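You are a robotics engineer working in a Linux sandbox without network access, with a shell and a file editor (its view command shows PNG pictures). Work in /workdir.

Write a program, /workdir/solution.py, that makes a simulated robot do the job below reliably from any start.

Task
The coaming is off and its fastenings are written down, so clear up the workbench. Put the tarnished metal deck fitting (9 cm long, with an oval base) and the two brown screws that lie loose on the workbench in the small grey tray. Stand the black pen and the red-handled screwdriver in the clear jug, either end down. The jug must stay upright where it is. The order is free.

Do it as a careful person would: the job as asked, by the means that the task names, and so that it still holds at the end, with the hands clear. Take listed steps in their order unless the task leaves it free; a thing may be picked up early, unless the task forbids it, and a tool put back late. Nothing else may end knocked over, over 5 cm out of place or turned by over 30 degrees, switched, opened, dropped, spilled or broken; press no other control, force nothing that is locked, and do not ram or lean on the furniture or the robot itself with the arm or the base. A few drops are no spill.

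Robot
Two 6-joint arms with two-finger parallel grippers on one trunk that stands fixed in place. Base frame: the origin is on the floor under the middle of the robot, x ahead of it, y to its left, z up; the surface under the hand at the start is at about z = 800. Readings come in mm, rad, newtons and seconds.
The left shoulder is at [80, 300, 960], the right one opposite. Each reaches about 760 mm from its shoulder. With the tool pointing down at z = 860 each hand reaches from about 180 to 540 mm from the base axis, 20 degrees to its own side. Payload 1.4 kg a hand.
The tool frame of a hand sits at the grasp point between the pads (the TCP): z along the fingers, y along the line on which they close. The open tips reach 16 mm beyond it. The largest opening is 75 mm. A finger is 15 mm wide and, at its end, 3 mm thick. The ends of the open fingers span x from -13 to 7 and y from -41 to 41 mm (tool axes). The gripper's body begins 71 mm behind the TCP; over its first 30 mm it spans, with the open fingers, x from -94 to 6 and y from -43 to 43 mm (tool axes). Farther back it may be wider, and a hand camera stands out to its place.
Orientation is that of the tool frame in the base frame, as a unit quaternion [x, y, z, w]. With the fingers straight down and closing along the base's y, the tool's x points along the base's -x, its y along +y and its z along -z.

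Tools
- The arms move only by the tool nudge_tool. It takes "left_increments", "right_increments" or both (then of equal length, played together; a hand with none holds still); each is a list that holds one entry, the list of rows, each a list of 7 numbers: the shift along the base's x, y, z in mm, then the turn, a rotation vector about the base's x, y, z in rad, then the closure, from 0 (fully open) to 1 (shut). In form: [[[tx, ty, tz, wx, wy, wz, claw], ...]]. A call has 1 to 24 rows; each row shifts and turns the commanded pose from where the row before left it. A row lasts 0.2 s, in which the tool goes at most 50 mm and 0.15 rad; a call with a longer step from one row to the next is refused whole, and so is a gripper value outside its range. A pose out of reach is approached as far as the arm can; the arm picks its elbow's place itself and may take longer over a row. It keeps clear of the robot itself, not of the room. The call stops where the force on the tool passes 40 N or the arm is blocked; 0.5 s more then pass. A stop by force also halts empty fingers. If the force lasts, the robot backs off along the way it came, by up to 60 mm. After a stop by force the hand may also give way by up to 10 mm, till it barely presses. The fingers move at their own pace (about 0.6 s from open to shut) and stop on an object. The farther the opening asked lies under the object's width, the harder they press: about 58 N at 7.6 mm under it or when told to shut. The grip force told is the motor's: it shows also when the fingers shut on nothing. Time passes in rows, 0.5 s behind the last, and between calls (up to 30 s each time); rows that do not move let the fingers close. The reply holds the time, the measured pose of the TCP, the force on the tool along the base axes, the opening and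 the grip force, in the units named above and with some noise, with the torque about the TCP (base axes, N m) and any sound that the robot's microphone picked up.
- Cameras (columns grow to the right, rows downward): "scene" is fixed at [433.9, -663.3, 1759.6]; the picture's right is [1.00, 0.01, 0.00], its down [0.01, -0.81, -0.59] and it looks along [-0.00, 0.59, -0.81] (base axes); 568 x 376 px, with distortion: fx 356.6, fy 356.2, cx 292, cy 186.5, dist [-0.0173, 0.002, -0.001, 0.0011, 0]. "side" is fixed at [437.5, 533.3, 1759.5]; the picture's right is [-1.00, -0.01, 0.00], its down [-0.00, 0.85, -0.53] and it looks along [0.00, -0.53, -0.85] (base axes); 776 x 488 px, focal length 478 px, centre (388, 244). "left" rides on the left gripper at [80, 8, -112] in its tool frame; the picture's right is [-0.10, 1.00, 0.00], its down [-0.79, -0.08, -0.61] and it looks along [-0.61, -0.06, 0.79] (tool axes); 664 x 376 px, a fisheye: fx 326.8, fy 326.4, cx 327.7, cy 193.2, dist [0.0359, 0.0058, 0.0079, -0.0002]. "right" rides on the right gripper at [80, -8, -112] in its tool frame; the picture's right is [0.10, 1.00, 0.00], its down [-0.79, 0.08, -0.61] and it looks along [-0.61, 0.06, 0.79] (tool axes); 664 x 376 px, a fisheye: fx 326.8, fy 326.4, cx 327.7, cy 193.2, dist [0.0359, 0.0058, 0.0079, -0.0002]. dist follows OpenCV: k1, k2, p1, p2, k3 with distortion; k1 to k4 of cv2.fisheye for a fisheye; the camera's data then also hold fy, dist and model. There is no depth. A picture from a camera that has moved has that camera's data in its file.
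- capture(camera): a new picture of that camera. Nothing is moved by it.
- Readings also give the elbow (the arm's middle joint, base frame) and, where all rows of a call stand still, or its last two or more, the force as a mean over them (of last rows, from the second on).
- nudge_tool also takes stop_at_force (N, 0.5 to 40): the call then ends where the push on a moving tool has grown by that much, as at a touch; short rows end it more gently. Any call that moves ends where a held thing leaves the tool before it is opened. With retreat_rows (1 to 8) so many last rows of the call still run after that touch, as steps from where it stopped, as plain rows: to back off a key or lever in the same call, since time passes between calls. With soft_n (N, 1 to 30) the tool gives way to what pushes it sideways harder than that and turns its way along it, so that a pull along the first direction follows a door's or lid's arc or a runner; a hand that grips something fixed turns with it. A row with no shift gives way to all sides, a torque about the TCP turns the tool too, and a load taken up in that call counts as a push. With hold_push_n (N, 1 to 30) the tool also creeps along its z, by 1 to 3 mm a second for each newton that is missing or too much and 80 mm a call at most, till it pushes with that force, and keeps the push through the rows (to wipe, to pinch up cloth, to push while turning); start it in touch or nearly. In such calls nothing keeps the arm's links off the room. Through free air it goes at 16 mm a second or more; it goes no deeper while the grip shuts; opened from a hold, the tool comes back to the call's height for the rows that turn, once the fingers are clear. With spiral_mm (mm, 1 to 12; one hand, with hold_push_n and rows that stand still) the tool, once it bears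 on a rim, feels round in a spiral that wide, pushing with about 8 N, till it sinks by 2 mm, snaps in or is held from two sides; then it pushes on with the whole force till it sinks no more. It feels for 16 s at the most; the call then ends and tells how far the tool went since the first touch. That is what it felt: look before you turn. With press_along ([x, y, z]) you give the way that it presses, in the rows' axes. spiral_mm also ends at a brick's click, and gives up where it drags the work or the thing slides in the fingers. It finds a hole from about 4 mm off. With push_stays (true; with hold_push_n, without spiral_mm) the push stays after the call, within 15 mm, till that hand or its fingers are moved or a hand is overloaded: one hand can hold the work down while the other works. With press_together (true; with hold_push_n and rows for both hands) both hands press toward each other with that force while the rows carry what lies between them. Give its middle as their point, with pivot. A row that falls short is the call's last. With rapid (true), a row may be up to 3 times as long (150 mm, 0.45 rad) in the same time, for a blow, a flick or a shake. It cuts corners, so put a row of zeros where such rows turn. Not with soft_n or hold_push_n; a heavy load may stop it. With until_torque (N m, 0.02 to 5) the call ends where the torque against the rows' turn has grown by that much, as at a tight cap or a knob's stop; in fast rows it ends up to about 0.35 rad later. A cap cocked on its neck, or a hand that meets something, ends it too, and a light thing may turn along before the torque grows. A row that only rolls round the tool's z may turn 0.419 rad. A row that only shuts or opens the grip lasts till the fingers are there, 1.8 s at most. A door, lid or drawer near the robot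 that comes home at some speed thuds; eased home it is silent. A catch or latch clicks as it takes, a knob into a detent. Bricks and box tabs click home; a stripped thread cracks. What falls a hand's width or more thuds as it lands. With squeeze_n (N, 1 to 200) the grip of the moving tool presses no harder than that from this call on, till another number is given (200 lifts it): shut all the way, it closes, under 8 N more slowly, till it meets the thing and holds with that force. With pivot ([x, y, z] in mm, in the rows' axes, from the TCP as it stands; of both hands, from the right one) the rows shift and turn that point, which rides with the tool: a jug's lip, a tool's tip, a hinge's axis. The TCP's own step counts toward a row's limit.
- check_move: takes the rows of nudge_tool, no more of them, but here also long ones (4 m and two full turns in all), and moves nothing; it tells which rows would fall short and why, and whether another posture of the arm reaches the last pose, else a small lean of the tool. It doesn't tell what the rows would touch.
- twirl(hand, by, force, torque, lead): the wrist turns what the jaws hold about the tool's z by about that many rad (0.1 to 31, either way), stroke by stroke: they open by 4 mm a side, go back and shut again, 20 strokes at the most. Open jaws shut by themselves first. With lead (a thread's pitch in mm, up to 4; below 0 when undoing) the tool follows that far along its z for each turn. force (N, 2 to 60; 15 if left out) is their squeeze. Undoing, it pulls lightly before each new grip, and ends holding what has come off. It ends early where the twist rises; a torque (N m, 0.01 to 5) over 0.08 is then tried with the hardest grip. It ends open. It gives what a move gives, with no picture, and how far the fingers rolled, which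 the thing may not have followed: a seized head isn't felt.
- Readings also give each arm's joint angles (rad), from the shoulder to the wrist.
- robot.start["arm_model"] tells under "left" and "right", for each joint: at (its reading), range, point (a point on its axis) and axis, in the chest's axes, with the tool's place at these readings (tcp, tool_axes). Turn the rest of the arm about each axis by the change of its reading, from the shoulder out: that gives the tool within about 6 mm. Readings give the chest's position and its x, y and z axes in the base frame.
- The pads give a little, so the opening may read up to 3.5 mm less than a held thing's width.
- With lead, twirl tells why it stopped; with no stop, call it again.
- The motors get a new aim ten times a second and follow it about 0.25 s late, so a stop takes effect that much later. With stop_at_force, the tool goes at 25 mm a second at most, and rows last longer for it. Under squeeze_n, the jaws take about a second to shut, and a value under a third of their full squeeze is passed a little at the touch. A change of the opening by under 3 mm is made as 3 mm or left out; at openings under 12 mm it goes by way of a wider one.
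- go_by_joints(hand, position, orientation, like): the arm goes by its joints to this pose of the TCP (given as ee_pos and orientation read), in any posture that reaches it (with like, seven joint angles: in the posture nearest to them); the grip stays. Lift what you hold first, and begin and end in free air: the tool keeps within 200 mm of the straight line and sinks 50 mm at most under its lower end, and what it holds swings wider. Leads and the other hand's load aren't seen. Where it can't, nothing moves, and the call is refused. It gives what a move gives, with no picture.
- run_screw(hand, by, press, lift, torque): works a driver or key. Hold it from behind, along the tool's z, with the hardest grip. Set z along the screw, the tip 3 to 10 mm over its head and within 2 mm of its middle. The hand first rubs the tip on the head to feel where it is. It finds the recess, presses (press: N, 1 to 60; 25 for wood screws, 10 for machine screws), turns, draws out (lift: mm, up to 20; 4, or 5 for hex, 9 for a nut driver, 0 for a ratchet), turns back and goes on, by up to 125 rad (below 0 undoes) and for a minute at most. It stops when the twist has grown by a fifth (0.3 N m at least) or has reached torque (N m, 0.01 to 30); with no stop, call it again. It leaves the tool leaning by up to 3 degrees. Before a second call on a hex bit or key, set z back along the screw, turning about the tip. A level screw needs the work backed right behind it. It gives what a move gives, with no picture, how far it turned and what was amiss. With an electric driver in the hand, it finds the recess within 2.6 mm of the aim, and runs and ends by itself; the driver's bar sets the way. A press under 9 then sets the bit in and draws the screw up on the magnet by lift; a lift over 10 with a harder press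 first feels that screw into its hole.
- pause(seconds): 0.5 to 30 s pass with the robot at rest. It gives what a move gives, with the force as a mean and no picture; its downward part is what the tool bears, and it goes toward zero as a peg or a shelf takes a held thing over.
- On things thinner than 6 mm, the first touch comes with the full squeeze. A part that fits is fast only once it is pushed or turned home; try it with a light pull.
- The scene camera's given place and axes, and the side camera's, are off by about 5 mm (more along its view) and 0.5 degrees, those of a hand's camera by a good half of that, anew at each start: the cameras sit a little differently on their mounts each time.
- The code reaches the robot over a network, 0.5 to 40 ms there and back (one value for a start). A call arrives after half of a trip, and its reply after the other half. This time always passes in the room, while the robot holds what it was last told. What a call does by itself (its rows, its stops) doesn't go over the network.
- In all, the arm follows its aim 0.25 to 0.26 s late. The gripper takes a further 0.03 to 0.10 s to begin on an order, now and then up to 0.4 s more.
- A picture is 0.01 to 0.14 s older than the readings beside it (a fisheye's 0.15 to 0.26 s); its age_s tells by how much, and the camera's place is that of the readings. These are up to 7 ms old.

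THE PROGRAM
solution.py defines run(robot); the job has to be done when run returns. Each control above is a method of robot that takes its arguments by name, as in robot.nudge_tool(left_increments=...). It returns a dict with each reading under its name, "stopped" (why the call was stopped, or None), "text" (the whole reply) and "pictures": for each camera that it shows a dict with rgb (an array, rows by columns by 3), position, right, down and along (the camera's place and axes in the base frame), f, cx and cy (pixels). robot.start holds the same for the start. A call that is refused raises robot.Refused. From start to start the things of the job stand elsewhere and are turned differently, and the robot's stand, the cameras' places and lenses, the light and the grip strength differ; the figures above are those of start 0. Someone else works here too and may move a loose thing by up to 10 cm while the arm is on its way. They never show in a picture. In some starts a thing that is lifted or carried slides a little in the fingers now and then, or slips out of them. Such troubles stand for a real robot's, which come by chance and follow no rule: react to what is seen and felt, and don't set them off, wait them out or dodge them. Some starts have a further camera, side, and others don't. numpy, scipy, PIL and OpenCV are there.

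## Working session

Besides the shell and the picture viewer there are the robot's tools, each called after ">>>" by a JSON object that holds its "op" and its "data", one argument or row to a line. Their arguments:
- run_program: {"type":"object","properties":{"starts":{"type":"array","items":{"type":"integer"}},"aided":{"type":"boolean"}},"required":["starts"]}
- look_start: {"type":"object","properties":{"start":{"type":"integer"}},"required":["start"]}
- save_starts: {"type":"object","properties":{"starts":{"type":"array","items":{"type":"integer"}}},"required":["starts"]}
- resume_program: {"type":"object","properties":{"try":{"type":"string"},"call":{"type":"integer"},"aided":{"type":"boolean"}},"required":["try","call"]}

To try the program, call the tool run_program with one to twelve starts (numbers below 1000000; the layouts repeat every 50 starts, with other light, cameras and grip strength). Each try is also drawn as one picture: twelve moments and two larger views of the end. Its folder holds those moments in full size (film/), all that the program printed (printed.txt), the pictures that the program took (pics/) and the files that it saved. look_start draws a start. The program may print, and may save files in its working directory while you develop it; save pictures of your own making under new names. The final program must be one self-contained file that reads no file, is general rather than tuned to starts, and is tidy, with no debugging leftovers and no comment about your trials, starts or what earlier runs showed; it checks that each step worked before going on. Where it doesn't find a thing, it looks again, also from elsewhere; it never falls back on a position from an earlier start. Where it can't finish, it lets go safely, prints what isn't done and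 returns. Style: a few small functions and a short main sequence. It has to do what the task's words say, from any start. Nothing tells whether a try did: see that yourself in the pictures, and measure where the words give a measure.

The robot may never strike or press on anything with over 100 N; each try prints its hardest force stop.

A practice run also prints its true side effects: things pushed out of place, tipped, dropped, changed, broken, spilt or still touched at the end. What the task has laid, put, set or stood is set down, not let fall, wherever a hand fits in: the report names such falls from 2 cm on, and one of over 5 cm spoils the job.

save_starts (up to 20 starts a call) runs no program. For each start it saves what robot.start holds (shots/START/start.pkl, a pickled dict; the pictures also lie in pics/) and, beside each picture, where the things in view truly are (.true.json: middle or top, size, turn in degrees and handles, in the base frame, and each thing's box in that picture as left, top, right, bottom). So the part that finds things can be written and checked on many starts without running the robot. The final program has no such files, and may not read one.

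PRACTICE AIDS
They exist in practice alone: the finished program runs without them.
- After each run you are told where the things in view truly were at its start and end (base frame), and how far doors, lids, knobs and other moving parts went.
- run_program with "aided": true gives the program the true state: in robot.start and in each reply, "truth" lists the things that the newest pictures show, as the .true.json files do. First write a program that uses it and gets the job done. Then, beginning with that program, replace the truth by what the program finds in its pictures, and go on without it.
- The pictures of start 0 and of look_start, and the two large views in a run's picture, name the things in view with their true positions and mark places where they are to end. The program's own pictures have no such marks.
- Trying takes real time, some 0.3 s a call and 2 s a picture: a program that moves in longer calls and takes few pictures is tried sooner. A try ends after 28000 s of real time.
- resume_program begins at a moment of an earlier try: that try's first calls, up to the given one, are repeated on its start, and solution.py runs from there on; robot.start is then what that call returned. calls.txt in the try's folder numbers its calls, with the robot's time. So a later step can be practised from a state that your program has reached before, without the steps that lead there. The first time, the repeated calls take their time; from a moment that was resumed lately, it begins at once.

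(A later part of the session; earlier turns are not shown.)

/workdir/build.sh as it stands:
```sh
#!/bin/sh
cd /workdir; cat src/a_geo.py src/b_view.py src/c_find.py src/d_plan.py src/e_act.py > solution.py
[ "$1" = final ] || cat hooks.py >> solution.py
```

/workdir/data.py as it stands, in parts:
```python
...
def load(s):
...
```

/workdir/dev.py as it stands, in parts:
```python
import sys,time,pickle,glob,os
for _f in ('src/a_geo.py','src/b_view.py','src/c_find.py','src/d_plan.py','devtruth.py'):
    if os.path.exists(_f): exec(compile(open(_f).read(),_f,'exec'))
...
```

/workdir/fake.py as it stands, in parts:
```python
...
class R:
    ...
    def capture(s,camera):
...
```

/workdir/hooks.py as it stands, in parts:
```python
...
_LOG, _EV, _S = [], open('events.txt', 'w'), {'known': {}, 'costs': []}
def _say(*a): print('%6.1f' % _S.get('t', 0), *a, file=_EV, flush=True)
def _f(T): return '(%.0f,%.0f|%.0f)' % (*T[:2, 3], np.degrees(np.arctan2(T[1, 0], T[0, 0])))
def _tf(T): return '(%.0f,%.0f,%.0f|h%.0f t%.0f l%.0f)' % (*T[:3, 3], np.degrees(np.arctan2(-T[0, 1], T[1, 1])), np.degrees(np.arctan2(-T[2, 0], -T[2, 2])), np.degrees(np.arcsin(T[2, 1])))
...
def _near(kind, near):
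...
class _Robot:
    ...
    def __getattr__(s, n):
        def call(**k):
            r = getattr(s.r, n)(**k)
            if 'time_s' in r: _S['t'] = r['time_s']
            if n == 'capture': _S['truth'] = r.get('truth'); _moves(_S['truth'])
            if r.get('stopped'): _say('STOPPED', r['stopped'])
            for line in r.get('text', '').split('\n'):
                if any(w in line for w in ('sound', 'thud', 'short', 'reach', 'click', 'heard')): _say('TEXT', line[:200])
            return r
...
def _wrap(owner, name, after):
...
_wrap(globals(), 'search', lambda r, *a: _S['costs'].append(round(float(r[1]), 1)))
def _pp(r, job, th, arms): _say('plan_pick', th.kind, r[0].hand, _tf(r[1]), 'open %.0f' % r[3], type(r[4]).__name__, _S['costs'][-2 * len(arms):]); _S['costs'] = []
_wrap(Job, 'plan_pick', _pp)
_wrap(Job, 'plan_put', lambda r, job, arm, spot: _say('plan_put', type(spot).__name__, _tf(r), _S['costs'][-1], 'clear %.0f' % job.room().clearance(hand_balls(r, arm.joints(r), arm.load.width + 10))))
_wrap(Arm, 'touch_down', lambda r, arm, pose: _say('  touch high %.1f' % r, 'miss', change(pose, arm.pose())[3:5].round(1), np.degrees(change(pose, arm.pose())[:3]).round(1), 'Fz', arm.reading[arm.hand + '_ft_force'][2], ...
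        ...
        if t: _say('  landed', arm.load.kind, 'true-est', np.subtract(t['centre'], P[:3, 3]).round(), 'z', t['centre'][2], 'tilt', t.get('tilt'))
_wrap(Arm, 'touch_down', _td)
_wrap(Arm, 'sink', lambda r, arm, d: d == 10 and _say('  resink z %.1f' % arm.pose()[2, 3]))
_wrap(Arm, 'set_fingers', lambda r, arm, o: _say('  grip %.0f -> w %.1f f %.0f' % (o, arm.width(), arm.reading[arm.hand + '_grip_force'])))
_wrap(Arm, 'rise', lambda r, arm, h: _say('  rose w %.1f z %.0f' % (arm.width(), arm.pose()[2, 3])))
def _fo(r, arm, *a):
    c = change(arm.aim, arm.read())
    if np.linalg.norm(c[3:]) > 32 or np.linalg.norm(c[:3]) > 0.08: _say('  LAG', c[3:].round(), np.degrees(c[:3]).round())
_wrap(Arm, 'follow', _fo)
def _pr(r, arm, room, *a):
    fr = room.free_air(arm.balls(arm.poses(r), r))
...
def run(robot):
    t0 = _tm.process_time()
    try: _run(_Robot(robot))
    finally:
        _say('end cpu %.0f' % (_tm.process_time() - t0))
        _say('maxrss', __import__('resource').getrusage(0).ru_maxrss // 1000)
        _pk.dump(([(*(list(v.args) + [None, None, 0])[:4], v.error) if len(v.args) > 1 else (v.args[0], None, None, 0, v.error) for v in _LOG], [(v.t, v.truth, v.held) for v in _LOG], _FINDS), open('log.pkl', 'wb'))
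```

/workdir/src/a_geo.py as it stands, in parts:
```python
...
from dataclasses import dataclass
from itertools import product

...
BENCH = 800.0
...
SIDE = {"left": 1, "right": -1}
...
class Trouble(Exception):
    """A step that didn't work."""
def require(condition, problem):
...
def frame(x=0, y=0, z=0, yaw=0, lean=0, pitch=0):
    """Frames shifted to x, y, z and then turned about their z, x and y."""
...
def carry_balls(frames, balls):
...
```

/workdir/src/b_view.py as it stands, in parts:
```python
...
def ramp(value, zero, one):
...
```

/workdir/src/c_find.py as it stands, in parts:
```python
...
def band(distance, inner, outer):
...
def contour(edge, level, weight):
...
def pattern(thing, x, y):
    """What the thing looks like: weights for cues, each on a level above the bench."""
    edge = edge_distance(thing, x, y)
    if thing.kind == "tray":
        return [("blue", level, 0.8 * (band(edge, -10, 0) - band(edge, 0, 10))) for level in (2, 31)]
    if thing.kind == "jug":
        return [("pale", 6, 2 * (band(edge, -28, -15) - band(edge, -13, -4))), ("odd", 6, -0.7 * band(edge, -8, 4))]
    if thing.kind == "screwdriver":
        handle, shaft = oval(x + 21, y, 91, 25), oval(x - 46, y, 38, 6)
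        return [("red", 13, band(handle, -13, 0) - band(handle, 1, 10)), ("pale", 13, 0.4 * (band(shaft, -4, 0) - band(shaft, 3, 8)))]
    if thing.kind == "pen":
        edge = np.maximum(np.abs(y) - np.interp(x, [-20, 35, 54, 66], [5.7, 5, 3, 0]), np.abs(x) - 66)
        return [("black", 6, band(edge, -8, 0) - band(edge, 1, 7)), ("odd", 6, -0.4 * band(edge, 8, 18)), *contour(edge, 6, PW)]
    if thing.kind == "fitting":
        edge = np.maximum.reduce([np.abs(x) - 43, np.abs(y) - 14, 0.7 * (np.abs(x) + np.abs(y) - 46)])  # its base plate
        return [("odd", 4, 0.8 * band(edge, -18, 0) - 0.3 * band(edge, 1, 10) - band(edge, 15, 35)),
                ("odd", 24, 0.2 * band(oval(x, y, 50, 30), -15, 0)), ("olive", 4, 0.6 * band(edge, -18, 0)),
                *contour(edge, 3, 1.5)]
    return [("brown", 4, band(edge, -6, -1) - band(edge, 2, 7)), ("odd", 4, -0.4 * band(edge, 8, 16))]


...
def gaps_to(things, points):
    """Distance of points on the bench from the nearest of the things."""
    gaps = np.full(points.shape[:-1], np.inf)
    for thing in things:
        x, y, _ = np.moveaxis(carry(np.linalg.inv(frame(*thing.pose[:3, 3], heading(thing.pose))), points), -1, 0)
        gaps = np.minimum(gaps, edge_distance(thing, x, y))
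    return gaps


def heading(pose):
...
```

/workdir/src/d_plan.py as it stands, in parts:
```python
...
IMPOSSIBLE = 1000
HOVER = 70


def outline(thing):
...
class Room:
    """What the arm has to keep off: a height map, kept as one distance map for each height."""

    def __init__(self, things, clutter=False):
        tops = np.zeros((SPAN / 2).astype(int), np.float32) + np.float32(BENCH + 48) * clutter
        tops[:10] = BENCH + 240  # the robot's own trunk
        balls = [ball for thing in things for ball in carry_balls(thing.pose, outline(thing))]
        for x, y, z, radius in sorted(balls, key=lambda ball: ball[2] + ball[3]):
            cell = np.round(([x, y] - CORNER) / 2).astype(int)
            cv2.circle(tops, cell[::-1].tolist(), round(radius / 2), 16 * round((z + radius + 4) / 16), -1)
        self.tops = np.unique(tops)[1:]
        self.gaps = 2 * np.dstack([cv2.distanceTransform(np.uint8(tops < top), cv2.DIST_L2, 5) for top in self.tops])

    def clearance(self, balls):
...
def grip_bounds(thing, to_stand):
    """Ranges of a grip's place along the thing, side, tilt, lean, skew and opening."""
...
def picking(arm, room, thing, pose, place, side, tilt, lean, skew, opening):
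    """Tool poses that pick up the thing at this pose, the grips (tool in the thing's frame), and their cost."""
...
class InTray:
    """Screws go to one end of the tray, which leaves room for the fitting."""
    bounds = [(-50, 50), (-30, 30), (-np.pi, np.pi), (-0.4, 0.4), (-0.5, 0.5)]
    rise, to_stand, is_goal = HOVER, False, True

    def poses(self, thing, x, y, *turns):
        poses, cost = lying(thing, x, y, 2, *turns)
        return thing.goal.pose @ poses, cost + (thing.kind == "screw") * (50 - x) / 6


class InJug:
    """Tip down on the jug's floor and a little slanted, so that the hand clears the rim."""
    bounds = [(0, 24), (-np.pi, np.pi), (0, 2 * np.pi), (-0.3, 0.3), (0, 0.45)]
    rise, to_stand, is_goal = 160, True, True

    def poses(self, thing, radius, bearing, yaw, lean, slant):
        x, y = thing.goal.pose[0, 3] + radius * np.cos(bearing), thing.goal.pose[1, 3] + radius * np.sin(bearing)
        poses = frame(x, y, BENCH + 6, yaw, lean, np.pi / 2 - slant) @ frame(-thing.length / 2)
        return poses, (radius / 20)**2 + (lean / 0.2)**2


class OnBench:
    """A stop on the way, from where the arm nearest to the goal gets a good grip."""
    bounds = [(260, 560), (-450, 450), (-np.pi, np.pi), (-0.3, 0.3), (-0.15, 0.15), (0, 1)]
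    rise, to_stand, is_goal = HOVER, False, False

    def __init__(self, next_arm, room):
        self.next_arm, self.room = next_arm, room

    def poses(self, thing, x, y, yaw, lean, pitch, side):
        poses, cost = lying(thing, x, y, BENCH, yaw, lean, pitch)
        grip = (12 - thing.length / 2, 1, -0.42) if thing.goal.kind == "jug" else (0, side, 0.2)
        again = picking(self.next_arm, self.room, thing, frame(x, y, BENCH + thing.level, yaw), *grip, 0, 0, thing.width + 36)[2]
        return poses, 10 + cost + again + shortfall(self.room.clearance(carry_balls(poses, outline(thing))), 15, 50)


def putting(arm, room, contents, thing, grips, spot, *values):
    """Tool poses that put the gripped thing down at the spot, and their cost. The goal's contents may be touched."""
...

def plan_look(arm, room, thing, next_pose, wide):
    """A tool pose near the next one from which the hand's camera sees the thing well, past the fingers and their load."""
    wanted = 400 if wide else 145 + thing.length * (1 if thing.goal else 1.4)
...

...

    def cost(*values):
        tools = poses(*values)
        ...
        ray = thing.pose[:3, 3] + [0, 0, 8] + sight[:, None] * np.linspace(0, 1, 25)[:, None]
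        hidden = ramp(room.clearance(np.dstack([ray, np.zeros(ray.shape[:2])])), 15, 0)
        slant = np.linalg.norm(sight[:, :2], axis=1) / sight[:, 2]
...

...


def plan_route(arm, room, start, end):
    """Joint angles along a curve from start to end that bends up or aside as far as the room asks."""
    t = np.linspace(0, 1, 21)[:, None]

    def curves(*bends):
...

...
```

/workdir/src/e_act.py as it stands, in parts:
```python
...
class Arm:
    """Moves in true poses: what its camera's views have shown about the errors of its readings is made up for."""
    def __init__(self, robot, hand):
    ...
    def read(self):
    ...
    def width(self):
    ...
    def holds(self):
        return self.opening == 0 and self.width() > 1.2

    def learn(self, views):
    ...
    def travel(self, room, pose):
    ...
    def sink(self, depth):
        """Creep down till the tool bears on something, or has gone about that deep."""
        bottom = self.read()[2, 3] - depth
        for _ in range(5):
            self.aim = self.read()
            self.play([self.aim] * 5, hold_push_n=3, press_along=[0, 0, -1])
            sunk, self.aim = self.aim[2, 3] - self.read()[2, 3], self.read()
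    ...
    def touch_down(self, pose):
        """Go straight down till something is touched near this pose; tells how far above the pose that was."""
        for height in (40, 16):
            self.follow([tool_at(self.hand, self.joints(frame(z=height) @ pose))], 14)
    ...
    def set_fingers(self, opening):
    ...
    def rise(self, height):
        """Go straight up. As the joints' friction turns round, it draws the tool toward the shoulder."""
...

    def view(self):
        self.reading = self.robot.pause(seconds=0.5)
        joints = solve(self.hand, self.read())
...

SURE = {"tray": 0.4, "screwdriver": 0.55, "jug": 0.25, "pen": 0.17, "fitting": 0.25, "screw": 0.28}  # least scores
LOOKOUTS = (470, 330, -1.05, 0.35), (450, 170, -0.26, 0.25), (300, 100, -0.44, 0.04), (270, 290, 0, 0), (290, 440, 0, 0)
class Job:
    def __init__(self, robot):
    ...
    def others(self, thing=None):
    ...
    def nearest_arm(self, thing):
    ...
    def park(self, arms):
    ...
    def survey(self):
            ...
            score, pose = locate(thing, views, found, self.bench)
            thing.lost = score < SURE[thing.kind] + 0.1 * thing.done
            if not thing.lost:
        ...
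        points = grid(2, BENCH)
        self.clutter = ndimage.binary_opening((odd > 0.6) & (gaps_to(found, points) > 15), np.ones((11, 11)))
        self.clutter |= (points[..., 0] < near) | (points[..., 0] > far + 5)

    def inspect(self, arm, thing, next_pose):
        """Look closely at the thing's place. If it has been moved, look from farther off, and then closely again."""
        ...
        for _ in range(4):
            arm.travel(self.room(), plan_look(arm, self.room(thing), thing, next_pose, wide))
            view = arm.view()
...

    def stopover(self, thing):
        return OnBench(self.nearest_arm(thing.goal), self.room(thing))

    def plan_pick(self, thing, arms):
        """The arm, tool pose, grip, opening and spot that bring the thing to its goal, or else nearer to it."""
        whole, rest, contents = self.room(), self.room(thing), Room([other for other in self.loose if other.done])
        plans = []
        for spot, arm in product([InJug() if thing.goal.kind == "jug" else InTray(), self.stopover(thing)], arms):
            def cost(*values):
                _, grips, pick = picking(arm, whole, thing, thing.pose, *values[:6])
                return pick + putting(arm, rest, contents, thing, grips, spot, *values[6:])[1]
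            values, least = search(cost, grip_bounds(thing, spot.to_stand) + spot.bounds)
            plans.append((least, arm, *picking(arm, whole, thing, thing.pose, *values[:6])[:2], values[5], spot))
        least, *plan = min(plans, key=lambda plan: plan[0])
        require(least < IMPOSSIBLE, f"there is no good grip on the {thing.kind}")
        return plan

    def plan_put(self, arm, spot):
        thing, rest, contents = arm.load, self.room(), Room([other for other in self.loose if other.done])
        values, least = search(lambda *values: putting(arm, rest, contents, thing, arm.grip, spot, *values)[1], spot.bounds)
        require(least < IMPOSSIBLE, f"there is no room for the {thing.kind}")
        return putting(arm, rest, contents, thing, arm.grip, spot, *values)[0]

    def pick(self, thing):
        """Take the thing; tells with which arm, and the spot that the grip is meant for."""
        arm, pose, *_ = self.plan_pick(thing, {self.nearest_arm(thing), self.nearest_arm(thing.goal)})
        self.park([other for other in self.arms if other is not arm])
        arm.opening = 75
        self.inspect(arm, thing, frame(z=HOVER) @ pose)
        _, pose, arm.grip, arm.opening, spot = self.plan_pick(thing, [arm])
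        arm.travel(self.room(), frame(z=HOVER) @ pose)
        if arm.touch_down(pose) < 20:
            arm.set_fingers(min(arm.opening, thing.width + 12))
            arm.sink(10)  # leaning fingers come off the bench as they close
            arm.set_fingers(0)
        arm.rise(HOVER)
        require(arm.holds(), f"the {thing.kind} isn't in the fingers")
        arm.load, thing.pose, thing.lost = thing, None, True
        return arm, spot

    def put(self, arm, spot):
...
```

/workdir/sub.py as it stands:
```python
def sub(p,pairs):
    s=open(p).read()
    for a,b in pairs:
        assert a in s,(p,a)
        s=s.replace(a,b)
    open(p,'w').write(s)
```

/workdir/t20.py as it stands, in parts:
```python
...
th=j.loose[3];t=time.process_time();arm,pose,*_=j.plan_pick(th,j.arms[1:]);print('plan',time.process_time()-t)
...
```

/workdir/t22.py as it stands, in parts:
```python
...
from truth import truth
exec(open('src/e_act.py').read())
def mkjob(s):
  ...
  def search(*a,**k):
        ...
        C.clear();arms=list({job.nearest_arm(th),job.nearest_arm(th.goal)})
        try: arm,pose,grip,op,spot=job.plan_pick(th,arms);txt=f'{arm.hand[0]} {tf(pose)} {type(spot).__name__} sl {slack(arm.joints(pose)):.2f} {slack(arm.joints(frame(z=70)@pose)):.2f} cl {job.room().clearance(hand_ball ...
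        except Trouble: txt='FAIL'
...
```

```bash
cd /workdir; python3 - <<'EOF'
from sub import sub
sub('src/c_find.py',[('*contour(edge, 6, PW)]','*contour(edge, 6, 1)]'),
('''        return [("pale", 6, 2 * (band(edge, -28, -15) - band(edge, -13, -4))), ("odd", 6, -0.7 * band(edge, -8, 4))]
''','''        return [("pale", 6, 2 * (band(edge, -28, -15) - band(edge, -13, -4))), ("odd", 6, -0.7 * band(edge, -8, 4)),
                *contour(edge + 13, 3, 1)]
''')])
sub('src/d_plan.py',[
('''    def __init__(self, things, clutter=False):
''','''    def __init__(self, things, clutter=False, hollow=None):
'''),
('''        for x, y, z, radius in sorted(''','''        for thing in things:
            if thing.goal is None and thing is not hollow:
                balls += list(carry_balls(thing.pose, LIDS[thing.kind]))
        for x, y, z, radius in sorted('''),
('''HOVER = 70
''','''HOVER = 70
LIDS = {"tray": np.array([(-20, 0, -13, 45), (20, 0, -13, 45)]), "jug": np.array([(0, 0, 95, 60)])}
'''),
('''    rise, to_stand, is_goal = HOVER, False, True
''','''    rise, leeway, to_stand, is_goal = HOVER, 20, False, True
'''),
('''    rise, to_stand, is_goal = 160, True, True
''','''    rise, leeway, to_stand, is_goal = 175, 45, True, True
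'''),
('''    rise, to_stand, is_goal = HOVER, False, False
''','''    rise, leeway, to_stand, is_goal = HOVER, 25, False, False
'''),
('def plan_look(arm, room, thing, next_pose, wide):','def plan_look(arm, room, rest, thing, next_pose, wide):'),
('hidden = ramp(room.clearance(','hidden = ramp(rest.clearance('),
('''    t = np.linspace(0, 1, 21)[:, None]
''','''    t = np.linspace(0, 1, 25)[:, None]
'''),
])
s=open('src/e_act.py').read()
s=s[:s.index('    def stopover(self')]+'''    def stopover(self, thing):
        return OnBench(self.nearest_arm(thing.goal), self.room(thing))

    def surroundings(self, thing):
        """What the thing must not touch as it is put down, and what it may."""
        return Room(self.others(thing), self.clutter, thing.goal), Room([other for other in self.loose if other.done])

    def plan_pick(self, thing, arms):
        """The cost, arm, tool pose, grip, opening and spot that bring the thing to its goal, or else nearer to it."""
        room, surroundings, plans = self.room(), self.surroundings(thing), []
        for spot, arm in product([InJug() if thing.goal.kind == "jug" else InTray(), self.stopover(thing)], arms):
            def cost(*values):
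                _, grips, pick = picking(arm, room, thing, thing.pose, *values[:6])
                return pick + putting(arm, *surroundings, thing, grips, spot, *values[6:])[1]
            values, least = search(cost, grip_bounds(thing, spot.to_stand) + spot.bounds)
            plans.append((least, arm, *picking(arm, room, thing, thing.pose, *values[:6])[:2], values[5], spot))
        return min(plans, key=lambda plan: plan[0])

    def plan_put(self, arm, spot):
        plan = partial(putting, arm, *self.surroundings(arm.load), arm.load, arm.grip, spot)
        values, least = search(lambda *values: plan(*values)[1], spot.bounds)
        require(least < IMPOSSIBLE, f"there is no room for the {arm.load.kind}")
        return plan(*values)[0]

    def pick(self, thing):
        """Take the thing; tells with which arm, and the spot that the grip is meant for."""
        near = self.nearest_arm(thing), self.nearest_arm(thing.goal)
        _, arm, pose, *_ = self.plan_pick(thing, [arm for arm in self.arms if arm in near])
        self.park([other for other in self.arms if other is not arm])
        arm.opening = 75
        self.inspect(arm, thing, frame(z=HOVER) @ pose)
        cost, _, pose, grip, arm.opening, spot = self.plan_pick(thing, [arm])
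        require(cost < IMPOSSIBLE, f"there is no good grip on the {thing.kind}")
        arm.travel(self.room(), frame(z=HOVER) @ pose)
        if arm.touch_down(pose) < 22:
            arm.set_fingers(min(arm.opening, thing.width + 12))
            arm.sink(10)  # leaning fingers come off the bench as they close
            arm.load, arm.grip = thing, grip
            arm.set_fingers(0)
        arm.rise(HOVER)
        require(arm.holds(), f"the {thing.kind} isn't in the fingers")
        thing.pose, thing.lost = None, True
        return arm, spot

    def put(self, arm, spot):
        """Set the arm's load down at the spot, and let go only where it lands about as low as planned."""
        thing = arm.load
        for leeway in spot.leeway + np.array([0, 5, 15]):
            if spot.is_goal:
                self.inspect(arm, thing.goal, frame(z=spot.rise) @ self.plan_put(arm, spot))
            pose = self.plan_put(arm, spot)
            arm.travel(self.room(), frame(z=spot.rise) @ pose)
            require(arm.holds(), f"the {thing.kind} has slipped out")
            if arm.touch_down(pose) < leeway or not arm.holds():
                rest = pose @ np.linalg.inv(arm.grip)
                thing.pose = rest if spot.is_goal else frame(*rest[:2, 3], BENCH + thing.level, heading(rest))
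                thing.done, thing.lost = spot.is_goal, False
                return arm.let_go()
            arm.rise(spot.rise)
        raise Trouble(f"the {thing.kind} can't be set down")

    def free_hands(self):
        """Set down what the hands still hold: on a free part of the bench, or else on what lies below."""
        for arm in self.arms:
            for _ in range(2):
                if arm.holds():
                    self.attempt(lambda: self.put(arm, self.stopover(arm.load)))
            if arm.holds():
                self.attempt(lambda: arm.sink(400))
                self.attempt(arm.let_go)
            arm.load = None

    def attempt(self, step):
        try:
            step()
            return True
        except (Trouble, self.robot.Refused) as trouble:
            print(trouble)
            return False

    def stow(self, thing):
        """Bring the thing to its goal, by way of the bench if it needs another grip."""
        for _ in range(5):
            if not (thing.done or thing.lost or thing.goal.lost):
                self.attempt(lambda: self.put(*self.pick(thing)))
                self.free_hands()


def run(robot):
    job = Job(robot)
    for arm in job.arms:
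        job.attempt(lambda: arm.rise(90))
    job.attempt(job.survey)
    for _ in range(4):
        for thing in job.loose:
            job.stow(thing)
        if job.attempt(job.survey) and all(thing.done for thing in job.loose):
            return
    job.attempt(lambda: job.park(job.arms))
    for thing in job.loose:
        if not thing.done:
            print(f"not done: the {thing.kind} isn't known to be in the {thing.goal.kind}")
'''
open('src/e_act.py','w').write(s)
sub('src/a_geo.py',[('from itertools import product','from functools import partial\nfrom itertools import product')])
sub('src/e_act.py',[
('''        return self.opening == 0 and self.width() > 1.2
''','''        return self.load is not None and self.width() > 1.2
'''),
('''        for _ in range(5):
            self.aim = self.read()
''','''        while True:
            self.aim = self.read()
'''),
('for height in (40, 16):','for height in (45, 20):'),
('''    def view(self):
''','''    def let_go(self):
        self.load = None
        self.set_fingers(self.width() + 14)
        self.rise(HOVER)

    def view(self):
'''),
('''SURE = {"tray": 0.4, "screwdriver": 0.55, "jug": 0.25, "pen": 0.17, "fitting": 0.25, "screw": 0.28}''','''SURE = {"tray": 0.4, "screwdriver": 0.5, "jug": 0.28, "pen": 0.52, "fitting": 0.6, "screw": 0.28}'''),
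('SURE[thing.kind] + 0.1 * thing.done','SURE[thing.kind] * (1.3 if thing.done else 1)'),
('''        self.clutter = ndimage.binary_opening((odd > 0.6) & (gaps_to(found, points) > 15), np.ones((11, 11)))
        self.clutter |= (points[..., 0] < near) | (points[..., 0] > far + 5)
''','''        strange = (odd > 0.6) & (gaps_to(found, points) > 15) & (points[..., 0] < far)
        self.clutter = ndimage.binary_opening(strange, np.ones((11, 11)))
        self.clutter |= (points[..., 0] < near) | (points[..., 0] > far + 18)  # a rail runs behind the bench
'''),
('plan_look(arm, self.room(thing), thing, next_pose, wide)','plan_look(arm, self.room(), self.room(thing), thing, next_pose, wide)'),
])
sub('t22.py',[("try: arm,pose,grip,op,spot=job.plan_pick(th,arms)","try: c,arm,pose,grip,op,spot=job.plan_pick(th,arms)")])
sub('hooks.py',[("r[0].hand, _tf(r[1]), 'open %.0f' % r[3], type(r[4]).__name__","r[1].hand, _tf(r[2]), 'open %.0f' % r[4], type(r[5]).__name__"),
("'clear %.0f' % job.room().clearance(","'clear %.0f' % job.surroundings(arm.load)[0].clearance("),
("""_wrap(Arm, 'touch_down', _td)
""","""_wrap(Arm, 'touch_down', _td)
_otd = Arm.touch_down
def _pre(arm, pose):
    if arm.load is not None and arm.load.goal.kind == 'jug' and pose[2, 3] > 880:
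        arm.robot.capture(camera='scene'); P = arm.pose() @ np.linalg.inv(arm.grip); t = _near(arm.load.kind, P)
        if t: _say('  hover est-plan %.0f' % (arm.pose()[2, 3] - pose[2, 3] - InJug.rise), 'true foot over rim', t['foot_top_z'][0] - 945, 'true-est', np.subtract(t['centre'], P[:3, 3]).round())
    return _otd(arm, pose)
Arm.touch_down = _pre
"""),
("""            if r.get('stopped'): _say(""","""            if n != 'capture': print('%.1f' % _S.get('t', 0), n, [(h, len(v[0])) for h, v in k.items() if 'incr' in h], *[(h[0], np.round(r[h + '_ee_pos']).tolist(), np.round(r[h + '_ft_force']).tolist(), r[h + '_gripper_width']) for h in SIDE if h + '_increments' in k], file=_CALLS)
            if r.get('stopped'): _say("""),
("def _say(*a)","_CALLS = open('moves.txt', 'w')\ndef _say(*a)"),
("        _say('end cpu","        _CALLS.close()\n        _say('end cpu"),
])
EOF
export OMP_NUM_THREADS=1 OPENBLAS_NUM_THREADS=1; (python3 t22.py pen,screwdriver $(seq 0 19) > o1.txt &  python3 t22.py pen,screwdriver $(seq 20 39) > o2.txt; wait); cat o1.txt o2.txt | tr -s ' ' | sed 's/screwdriver/sd/; s/ sl .* cl/ cl/; s/\. / /; s/\.\]/]/' | awk '{printf "%s%s", $0, (NR%2?"  ||  ":"\n")}'
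```

```text
0 pen [ 584 -155] -15 r (571,-152,817|h-10 t22 l0) OnBench cl 19 [1796, 13]  ||  0 sd [ 463 -376] -88 r (460,-317,818|h100 t-18 l-2) InJug cl 18 [10, 12]
1 pen [ 487 -263] 78 r (472,-317,818|h-106 t-11 l14) InJug cl 7 [11, 12]  ||  1 sd [ 337 -255] -131 r (337,-255,816|h48 t3 l0) OnBench cl 20 [1936, 12]
2 pen [ 382 -294] 21 r (380,-295,816|h22 t-0 l0) OnBench cl 19 [1834, 12]  ||  2 sd [ 363 -170] 112 r (386,-225,818|h-64 t-21 l-2) InJug cl 15 [4, 13]
3 pen [ 628 -356] 20 r (643,-347,818|h14 t31 l-11) OnBench cl 15 [3408, 15]  ||  3 sd [ 387 -297] 95 r (392,-357,817|h-86 t-24 l1) InJug cl 20 [3, 12]
4 pen [ 704 -274] -126 r (676,-302,818|h24 t34 l-15) OnBench cl 9 [8680, 26]  ||  4 sd [ 433 -294] -149 r (433,-294,816|h33 t-1 l0) OnBench cl 20 [19, 12]
5 pen [ 645 -109] -27 r (639,-111,818|h-21 t31 l17) OnBench cl 17 [2606, 5354, 18, 1885]  ||  5 sd [ 503 -213] -91 r (503,-215,817|h93 t10 l-1) OnBench cl 18 [2021, 1944, 12, 18]
6 pen [ 487 -167] -72 r (468,-111,817|h112 t-22 l-2) InJug cl 18 [2, 13]  ||  6 sd [ 376 -241] 127 r (411,-290,818|h-59 t-23 l4) InJug cl 20 [3, 13]
7 pen [ 542 -266] 131 r (535,-259,817|h-50 t8 l2) OnBench cl 18 [3332, 12]  ||  7 sd [ 418 -237] -71 r (417,-234,816|h109 t0 l0) OnBench cl 20 [14, 12]
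8 pen [ 602 -178] 23 r (587,-185,817|h22 t22 l0) OnBench cl 18 [3413, 13]  ||  8 sd [ 438 -203] -84 r (428,-145,820|h105 t-21 l-13) InJug cl 15 [6, 12]
9 pen [ 604 -174] 0 r (568,-174,817|h-5 t27 l4) OnBench cl 18 [3536, 2907, 16, 2626]  ||  9 sd [ 496 -219] -85 r (487,-163,820|h104 t-11 l-14) InJug cl 12 [12, 1690, 14, 19]
10 pen [ 478 -331] 68 r (456,-385,817|h-114 t-17 l2) InJug cl 19 [3, 13]  ||  10 sd [ 388 -166] 125 r (421,-215,818|h-62 t-21 l2) InJug cl 17 [5, 12]
11 pen [ 499 -229] -86 r (498,-218,817|h87 t10 l-2) OnBench cl 14 [20, 1652, 14, 19]  ||  11 sd [ 399 -242] 159 r (401,-243,817|h-21 t11 l2) OnBench cl 20 [1074, 8635, 13, 1113]
12 pen [ 576 -273] 135 r (565,-263,817|h-44 t16 l1) OnBench cl 19 [3577, 13]  ||  12 sd [ 374 -186] 165 r (428,-204,820|h-24 t-15 l11) InJug cl 16 [7, 12]
13 pen [ 568 -203] -78 r (567,-208,817|h103 t-0 l-7) OnBench cl 16 [3741, 13]  ||  13 sd [ 311 -286] -124 r (344,-241,819|h47 t-14 l7) InJug cl 18 [7, 12]
14 pen [ 501 -288] -34 r (487,-278,817|h-34 t8 l0) OnBench cl 18 [1250, 12]  ||  14 sd [ 410 -143] -111 r (427,-88,820|h76 t-13 l-14) InJug cl 10 [11, 15]
15 pen [ 569 -308] -89 r (566,-252,818|h99 t-12 l-6) InJug cl 17 [4, 13]  ||  15 sd [ 403 -255] 10 r (403,-255,816|h11 t-1 l0) OnBench cl 20 [3597, 12]
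16 pen [ 621 -257] 43 r (603,-273,817|h42 t25 l-2) OnBench cl 18 [1283, 13]  ||  16 sd [ 372 -141] 160 r (426,-164,820|h-29 t-19 l12) InJug cl 17 [6, 12]
17 pen [ 518 -257] 47 r (478,-301,817|h-124 t-24 l-2) InJug cl 18 [8, 12]  ||  17 sd [ 365 -174] 164 r (418,-192,819|h-25 t-14 l9) InJug cl 18 [7, 12]
18 pen [ 474 -162] -171 r (470,-163,817|h-4 t8 l5) OnBench cl 16 [3358, 13]  ||  18 sd [ 572 -290] -23 r (549,-280,817|h-22 t11 l-1) OnBench cl 18 [2214, 13]
19 pen [ 557 -253] -75 r (557,-255,817|h105 t-4 l-4) OnBench cl 17 [2515, 12]  ||  19 sd [ 433 -309] -129 r (468,-263,819|h43 t-11 l-7) InJug cl 13 [11, 12]
20 pen [ 531 -237] 172 r (532,-238,817|h-8 t8 l2) OnBench cl 17 [5479, 12]  ||  20 sd [ 528 -172] 167 r (532,-173,817|h-13 t11 l-0) OnBench cl 18 [5017, 12]
21 pen [ 384 -166] -25 r (382,-165,816|h-25 t4 l-0) OnBench cl 19 [1207, 12]  ||  21 sd [ 382 -302] -118 r (409,-251,817|h61 t-11 l-0) InJug cl 20 [9, 12]
22 pen [ 393 -381] 27 r (345,-410,818|h-144 t-11 l-14) InJug cl 13 [9, 12]  ||  22 sd [ 284 -157] 162 r (340,-177,818|h-26 t-23 l4) InJug cl 19 [4, 12]
23 pen [ 635 -308] -162 r (620,-312,817|h14 t28 l-1) OnBench cl 19 [8709, 13]  ||  23 sd [ 357 -254] 108 r (375,-311,817|h-78 t-24 l1) InJug cl 20 [3, 12]
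24 pen [ 611 -208] 138 r (614,-216,818|h114 t7 l-16) OnBench cl 14 [4861, 18]  ||  24 sd [ 402 -326] -100 r (412,-268,818|h75 t-20 l-2) InJug cl 17 [4, 13]
25 pen [ 354 -293] 75 r (339,-348,817|h-104 t-23 l-0) InJug cl 19 [2, 9062, 12, 17]  ||  25 sd [ 431 -181] -74 r (431,-180,817|h103 t3 l2) OnBench cl 17 [1912, 3513, 13, 14]
26 pen [ 542 -244] 28 r (538,-247,817|h26 t11 l2) OnBench cl 18 [2782, 12]  ||  26 sd [389 -45] 111 r (407,-101,819|h-78 t-21 l10) InJug cl 17 [5, 12]
27 pen [565 -97] 171 r (596,-105,818|h-4 t26 l10) OnBench cl 15 [6846, 10993, 15, 36]  ||  27 sd [ 437 -143] -89 r (432,-84,820|h99 t-23 l-14) InJug cl 7 [12, 2241, 13, 14]
28 pen [ 635 -136] -101 r (628,-152,819|h78 t26 l-17) OnBench cl 17 [4868, 17]  ||  28 sd [ 402 -368] -134 r (441,-324,819|h54 t-21 l-8) InJug cl 17 [5, 12]
29 pen [ 507 -388] 91 r (506,-445,818|h-96 t-13 l7) InJug cl 19 [6, 12]  ||  29 sd [496 -92] 156 r (493,-91,817|h-22 t15 l1) OnBench cl 19 [7193, 13]
30 pen [ 611 -380] -129 r (597,-392,818|h-109 t10 l12) OnBench cl 14 [3922, 16]  ||  30 sd [ 413 -343] -148 r (413,-343,816|h32 t0 l-1) OnBench cl 19 [14, 12]
31 pen [ 534 -303] -95 r (537,-245,818|h85 t-17 l-9) InJug cl 18 [3, 15]  ||  31 sd [ 376 -401] -48 r (372,-397,816|h-48 t1 l0) OnBench cl 19 [25, 12]
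32 pen [ 467 -115] -78 r (453,-60,818|h111 t-18 l-7) InJug cl 18 [3, 12]  ||  32 sd [ 337 -195] -146 r (383,-161,819|h41 t-13 l-8) InJug cl 18 [8, 12]
33 pen [ 566 -220] -155 r (560,-222,817|h24 t14 l-2) OnBench cl 19 [6665, 13]  ||  33 sd [ 378 -311] -106 r (392,-253,819|h82 t-24 l-6) InJug cl 16 [4, 12]
34 pen [ 625 -315] 37 r (611,-325,817|h36 t27 l-3) OnBench cl 18 [2396, 13]  ||  34 sd [ 362 -103] 129 r (400,-150,817|h-53 t-24 l0) InJug cl 20 [3, 12]
35 pen [ 631 -215] 28 r (611,-225,817|h29 t28 l-1) OnBench cl 19 [2711, 13]  ||  35 sd [ 362 -340] -172 r (418,-328,820|h17 t-11 l-14) InJug cl 17 [9, 12]
36 pen [ 571 -194] -48 r (563,-188,817|h117 t1 l-8) OnBench cl 16 [4397, 15, 30, 14]  ||  36 sd [ 414 -189] -116 r (418,-181,817|h61 t6 l-0) OnBench cl 19 [1542, 3529, 17, 12]
37 pen [ 543 -244] 136 r (540,-241,817|h-45 t11 l0) OnBench cl 20 [3714, 12]  ||  37 sd [ 423 -231] -71 r (423,-231,816|h109 t-1 l-0) OnBench cl 21 [2328, 12]
38 pen [ 543 -203] 30 r (539,-205,817|h30 t11 l0) OnBench cl 19 [2614, 12]  ||  38 sd [ 396 -193] 115 r (420,-246,817|h-67 t-17 l1) InJug cl 15 [5, 12]
39 pen [ 549 -196] 100 r (548,-198,817|h-80 t10 l5) OnBench cl 18 [1205, 12264, 13, 29]  ||  39 sd [ 384 -315] -157 r (435,-290,820|h30 t-12 l-12) InJug cl 14 [10, 6111, 12, 2836]
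```

```bash
cd /workdir; ./build.sh; cat t20.py; timeout 500 python3 t20.py 2>&1 | tail -8
```

```text
import sys;sys.argv=['x']
src=open('fake.py').read().replace('import cProfile;cProfile.runctx("G[\\"run\\"](R())",globals(),{},"/tmp/fk/prof")','')
exec(src[:src.index('import cProfile')] if 'import cProfile' in src else src)
import time
r=G['_Robot'](R());j=G['Job'](r);t=time.process_time();j.survey();print('survey',time.process_time()-t)
th=j.loose[3];t=time.process_time();arm,pose,*_=j.plan_pick(th,j.arms[1:]);print('plan',time.process_time()-t)
try: j.inspect(arm,th,pose)
except Exception as e: print(repr(e))
print(time.process_time()-t)
arm.touch_down(pose);arm.rise(70)
plan 2.219336160000001
AttributeError("'numpy.float64' object has no attribute 'travel'")
2.2193904999999994
Traceback (most recent call last):
  File "/workdir/t20.py", line 10, in <module>
    arm.touch_down(pose);arm.rise(70)
    ^^^^^^^^^^^^^^
AttributeError: 'numpy.float64' object has no attribute 'touch_down'
```

```bash
cd /workdir; sed -i 's/arm,pose,\*_=j.plan_pick/_,arm,pose,*_=j.plan_pick/' t20.py; cat >> t20.py <<'EOF'
arm.load,arm.grip=th,G['picking'](arm,j.room(),th,th.pose,-54,1,-.4,0,0,50)[1];print(j.plan_put(arm,G['InJug']()).round(2));arm.let_go();j.free_hands()
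EOF
timeout 500 python3 t20.py 2>&1 | tail -8; ls; rm -f events.txt moves.txt log.pkl
```

```text
survey 29.433081369
plan 2.3020670720000034
4.241639353
[[-3.9000e-01 -5.0000e-01  7.8000e-01  6.1262e+02]
 [-2.2000e-01  8.7000e-01  4.4000e-01 -1.7480e+01]
 [-9.0000e-01 -0.0000e+00 -4.4000e-01  9.3192e+02]
 [ 0.0000e+00  0.0000e+00  0.0000e+00  1.0000e+00]]
ba.py
build.sh
cache
cache2
cam.py
data.py
dev.py
devtruth.py
dist.py
ev.py
fake.py
fitcam.py
fitdata.py
hooks.py
kin.py
mont.py
mos.py
o1.txt
o2.txt
ortho.py
pics
probe1.py
probe2.py
probe3.py
probe_base.py
runs
s1.py
s2.py
s3.py
shots
solution.py
src
start0
stats.py
sub.py
t1.py
t10.py
t11.py
t12.py
t13.py
t14.py
t15.py
t16.py
t2.py
t20.py
t21.py
t22.py
t23.py
t24.py
t25.py
t26.py
t27.py
t28.py
t29.py
t3.py
t30.py
t31.py
t32.py
t4.py
t5.py
t6.py
t7.py
t8.py
t9.py
truth.py
v
vis.py
```

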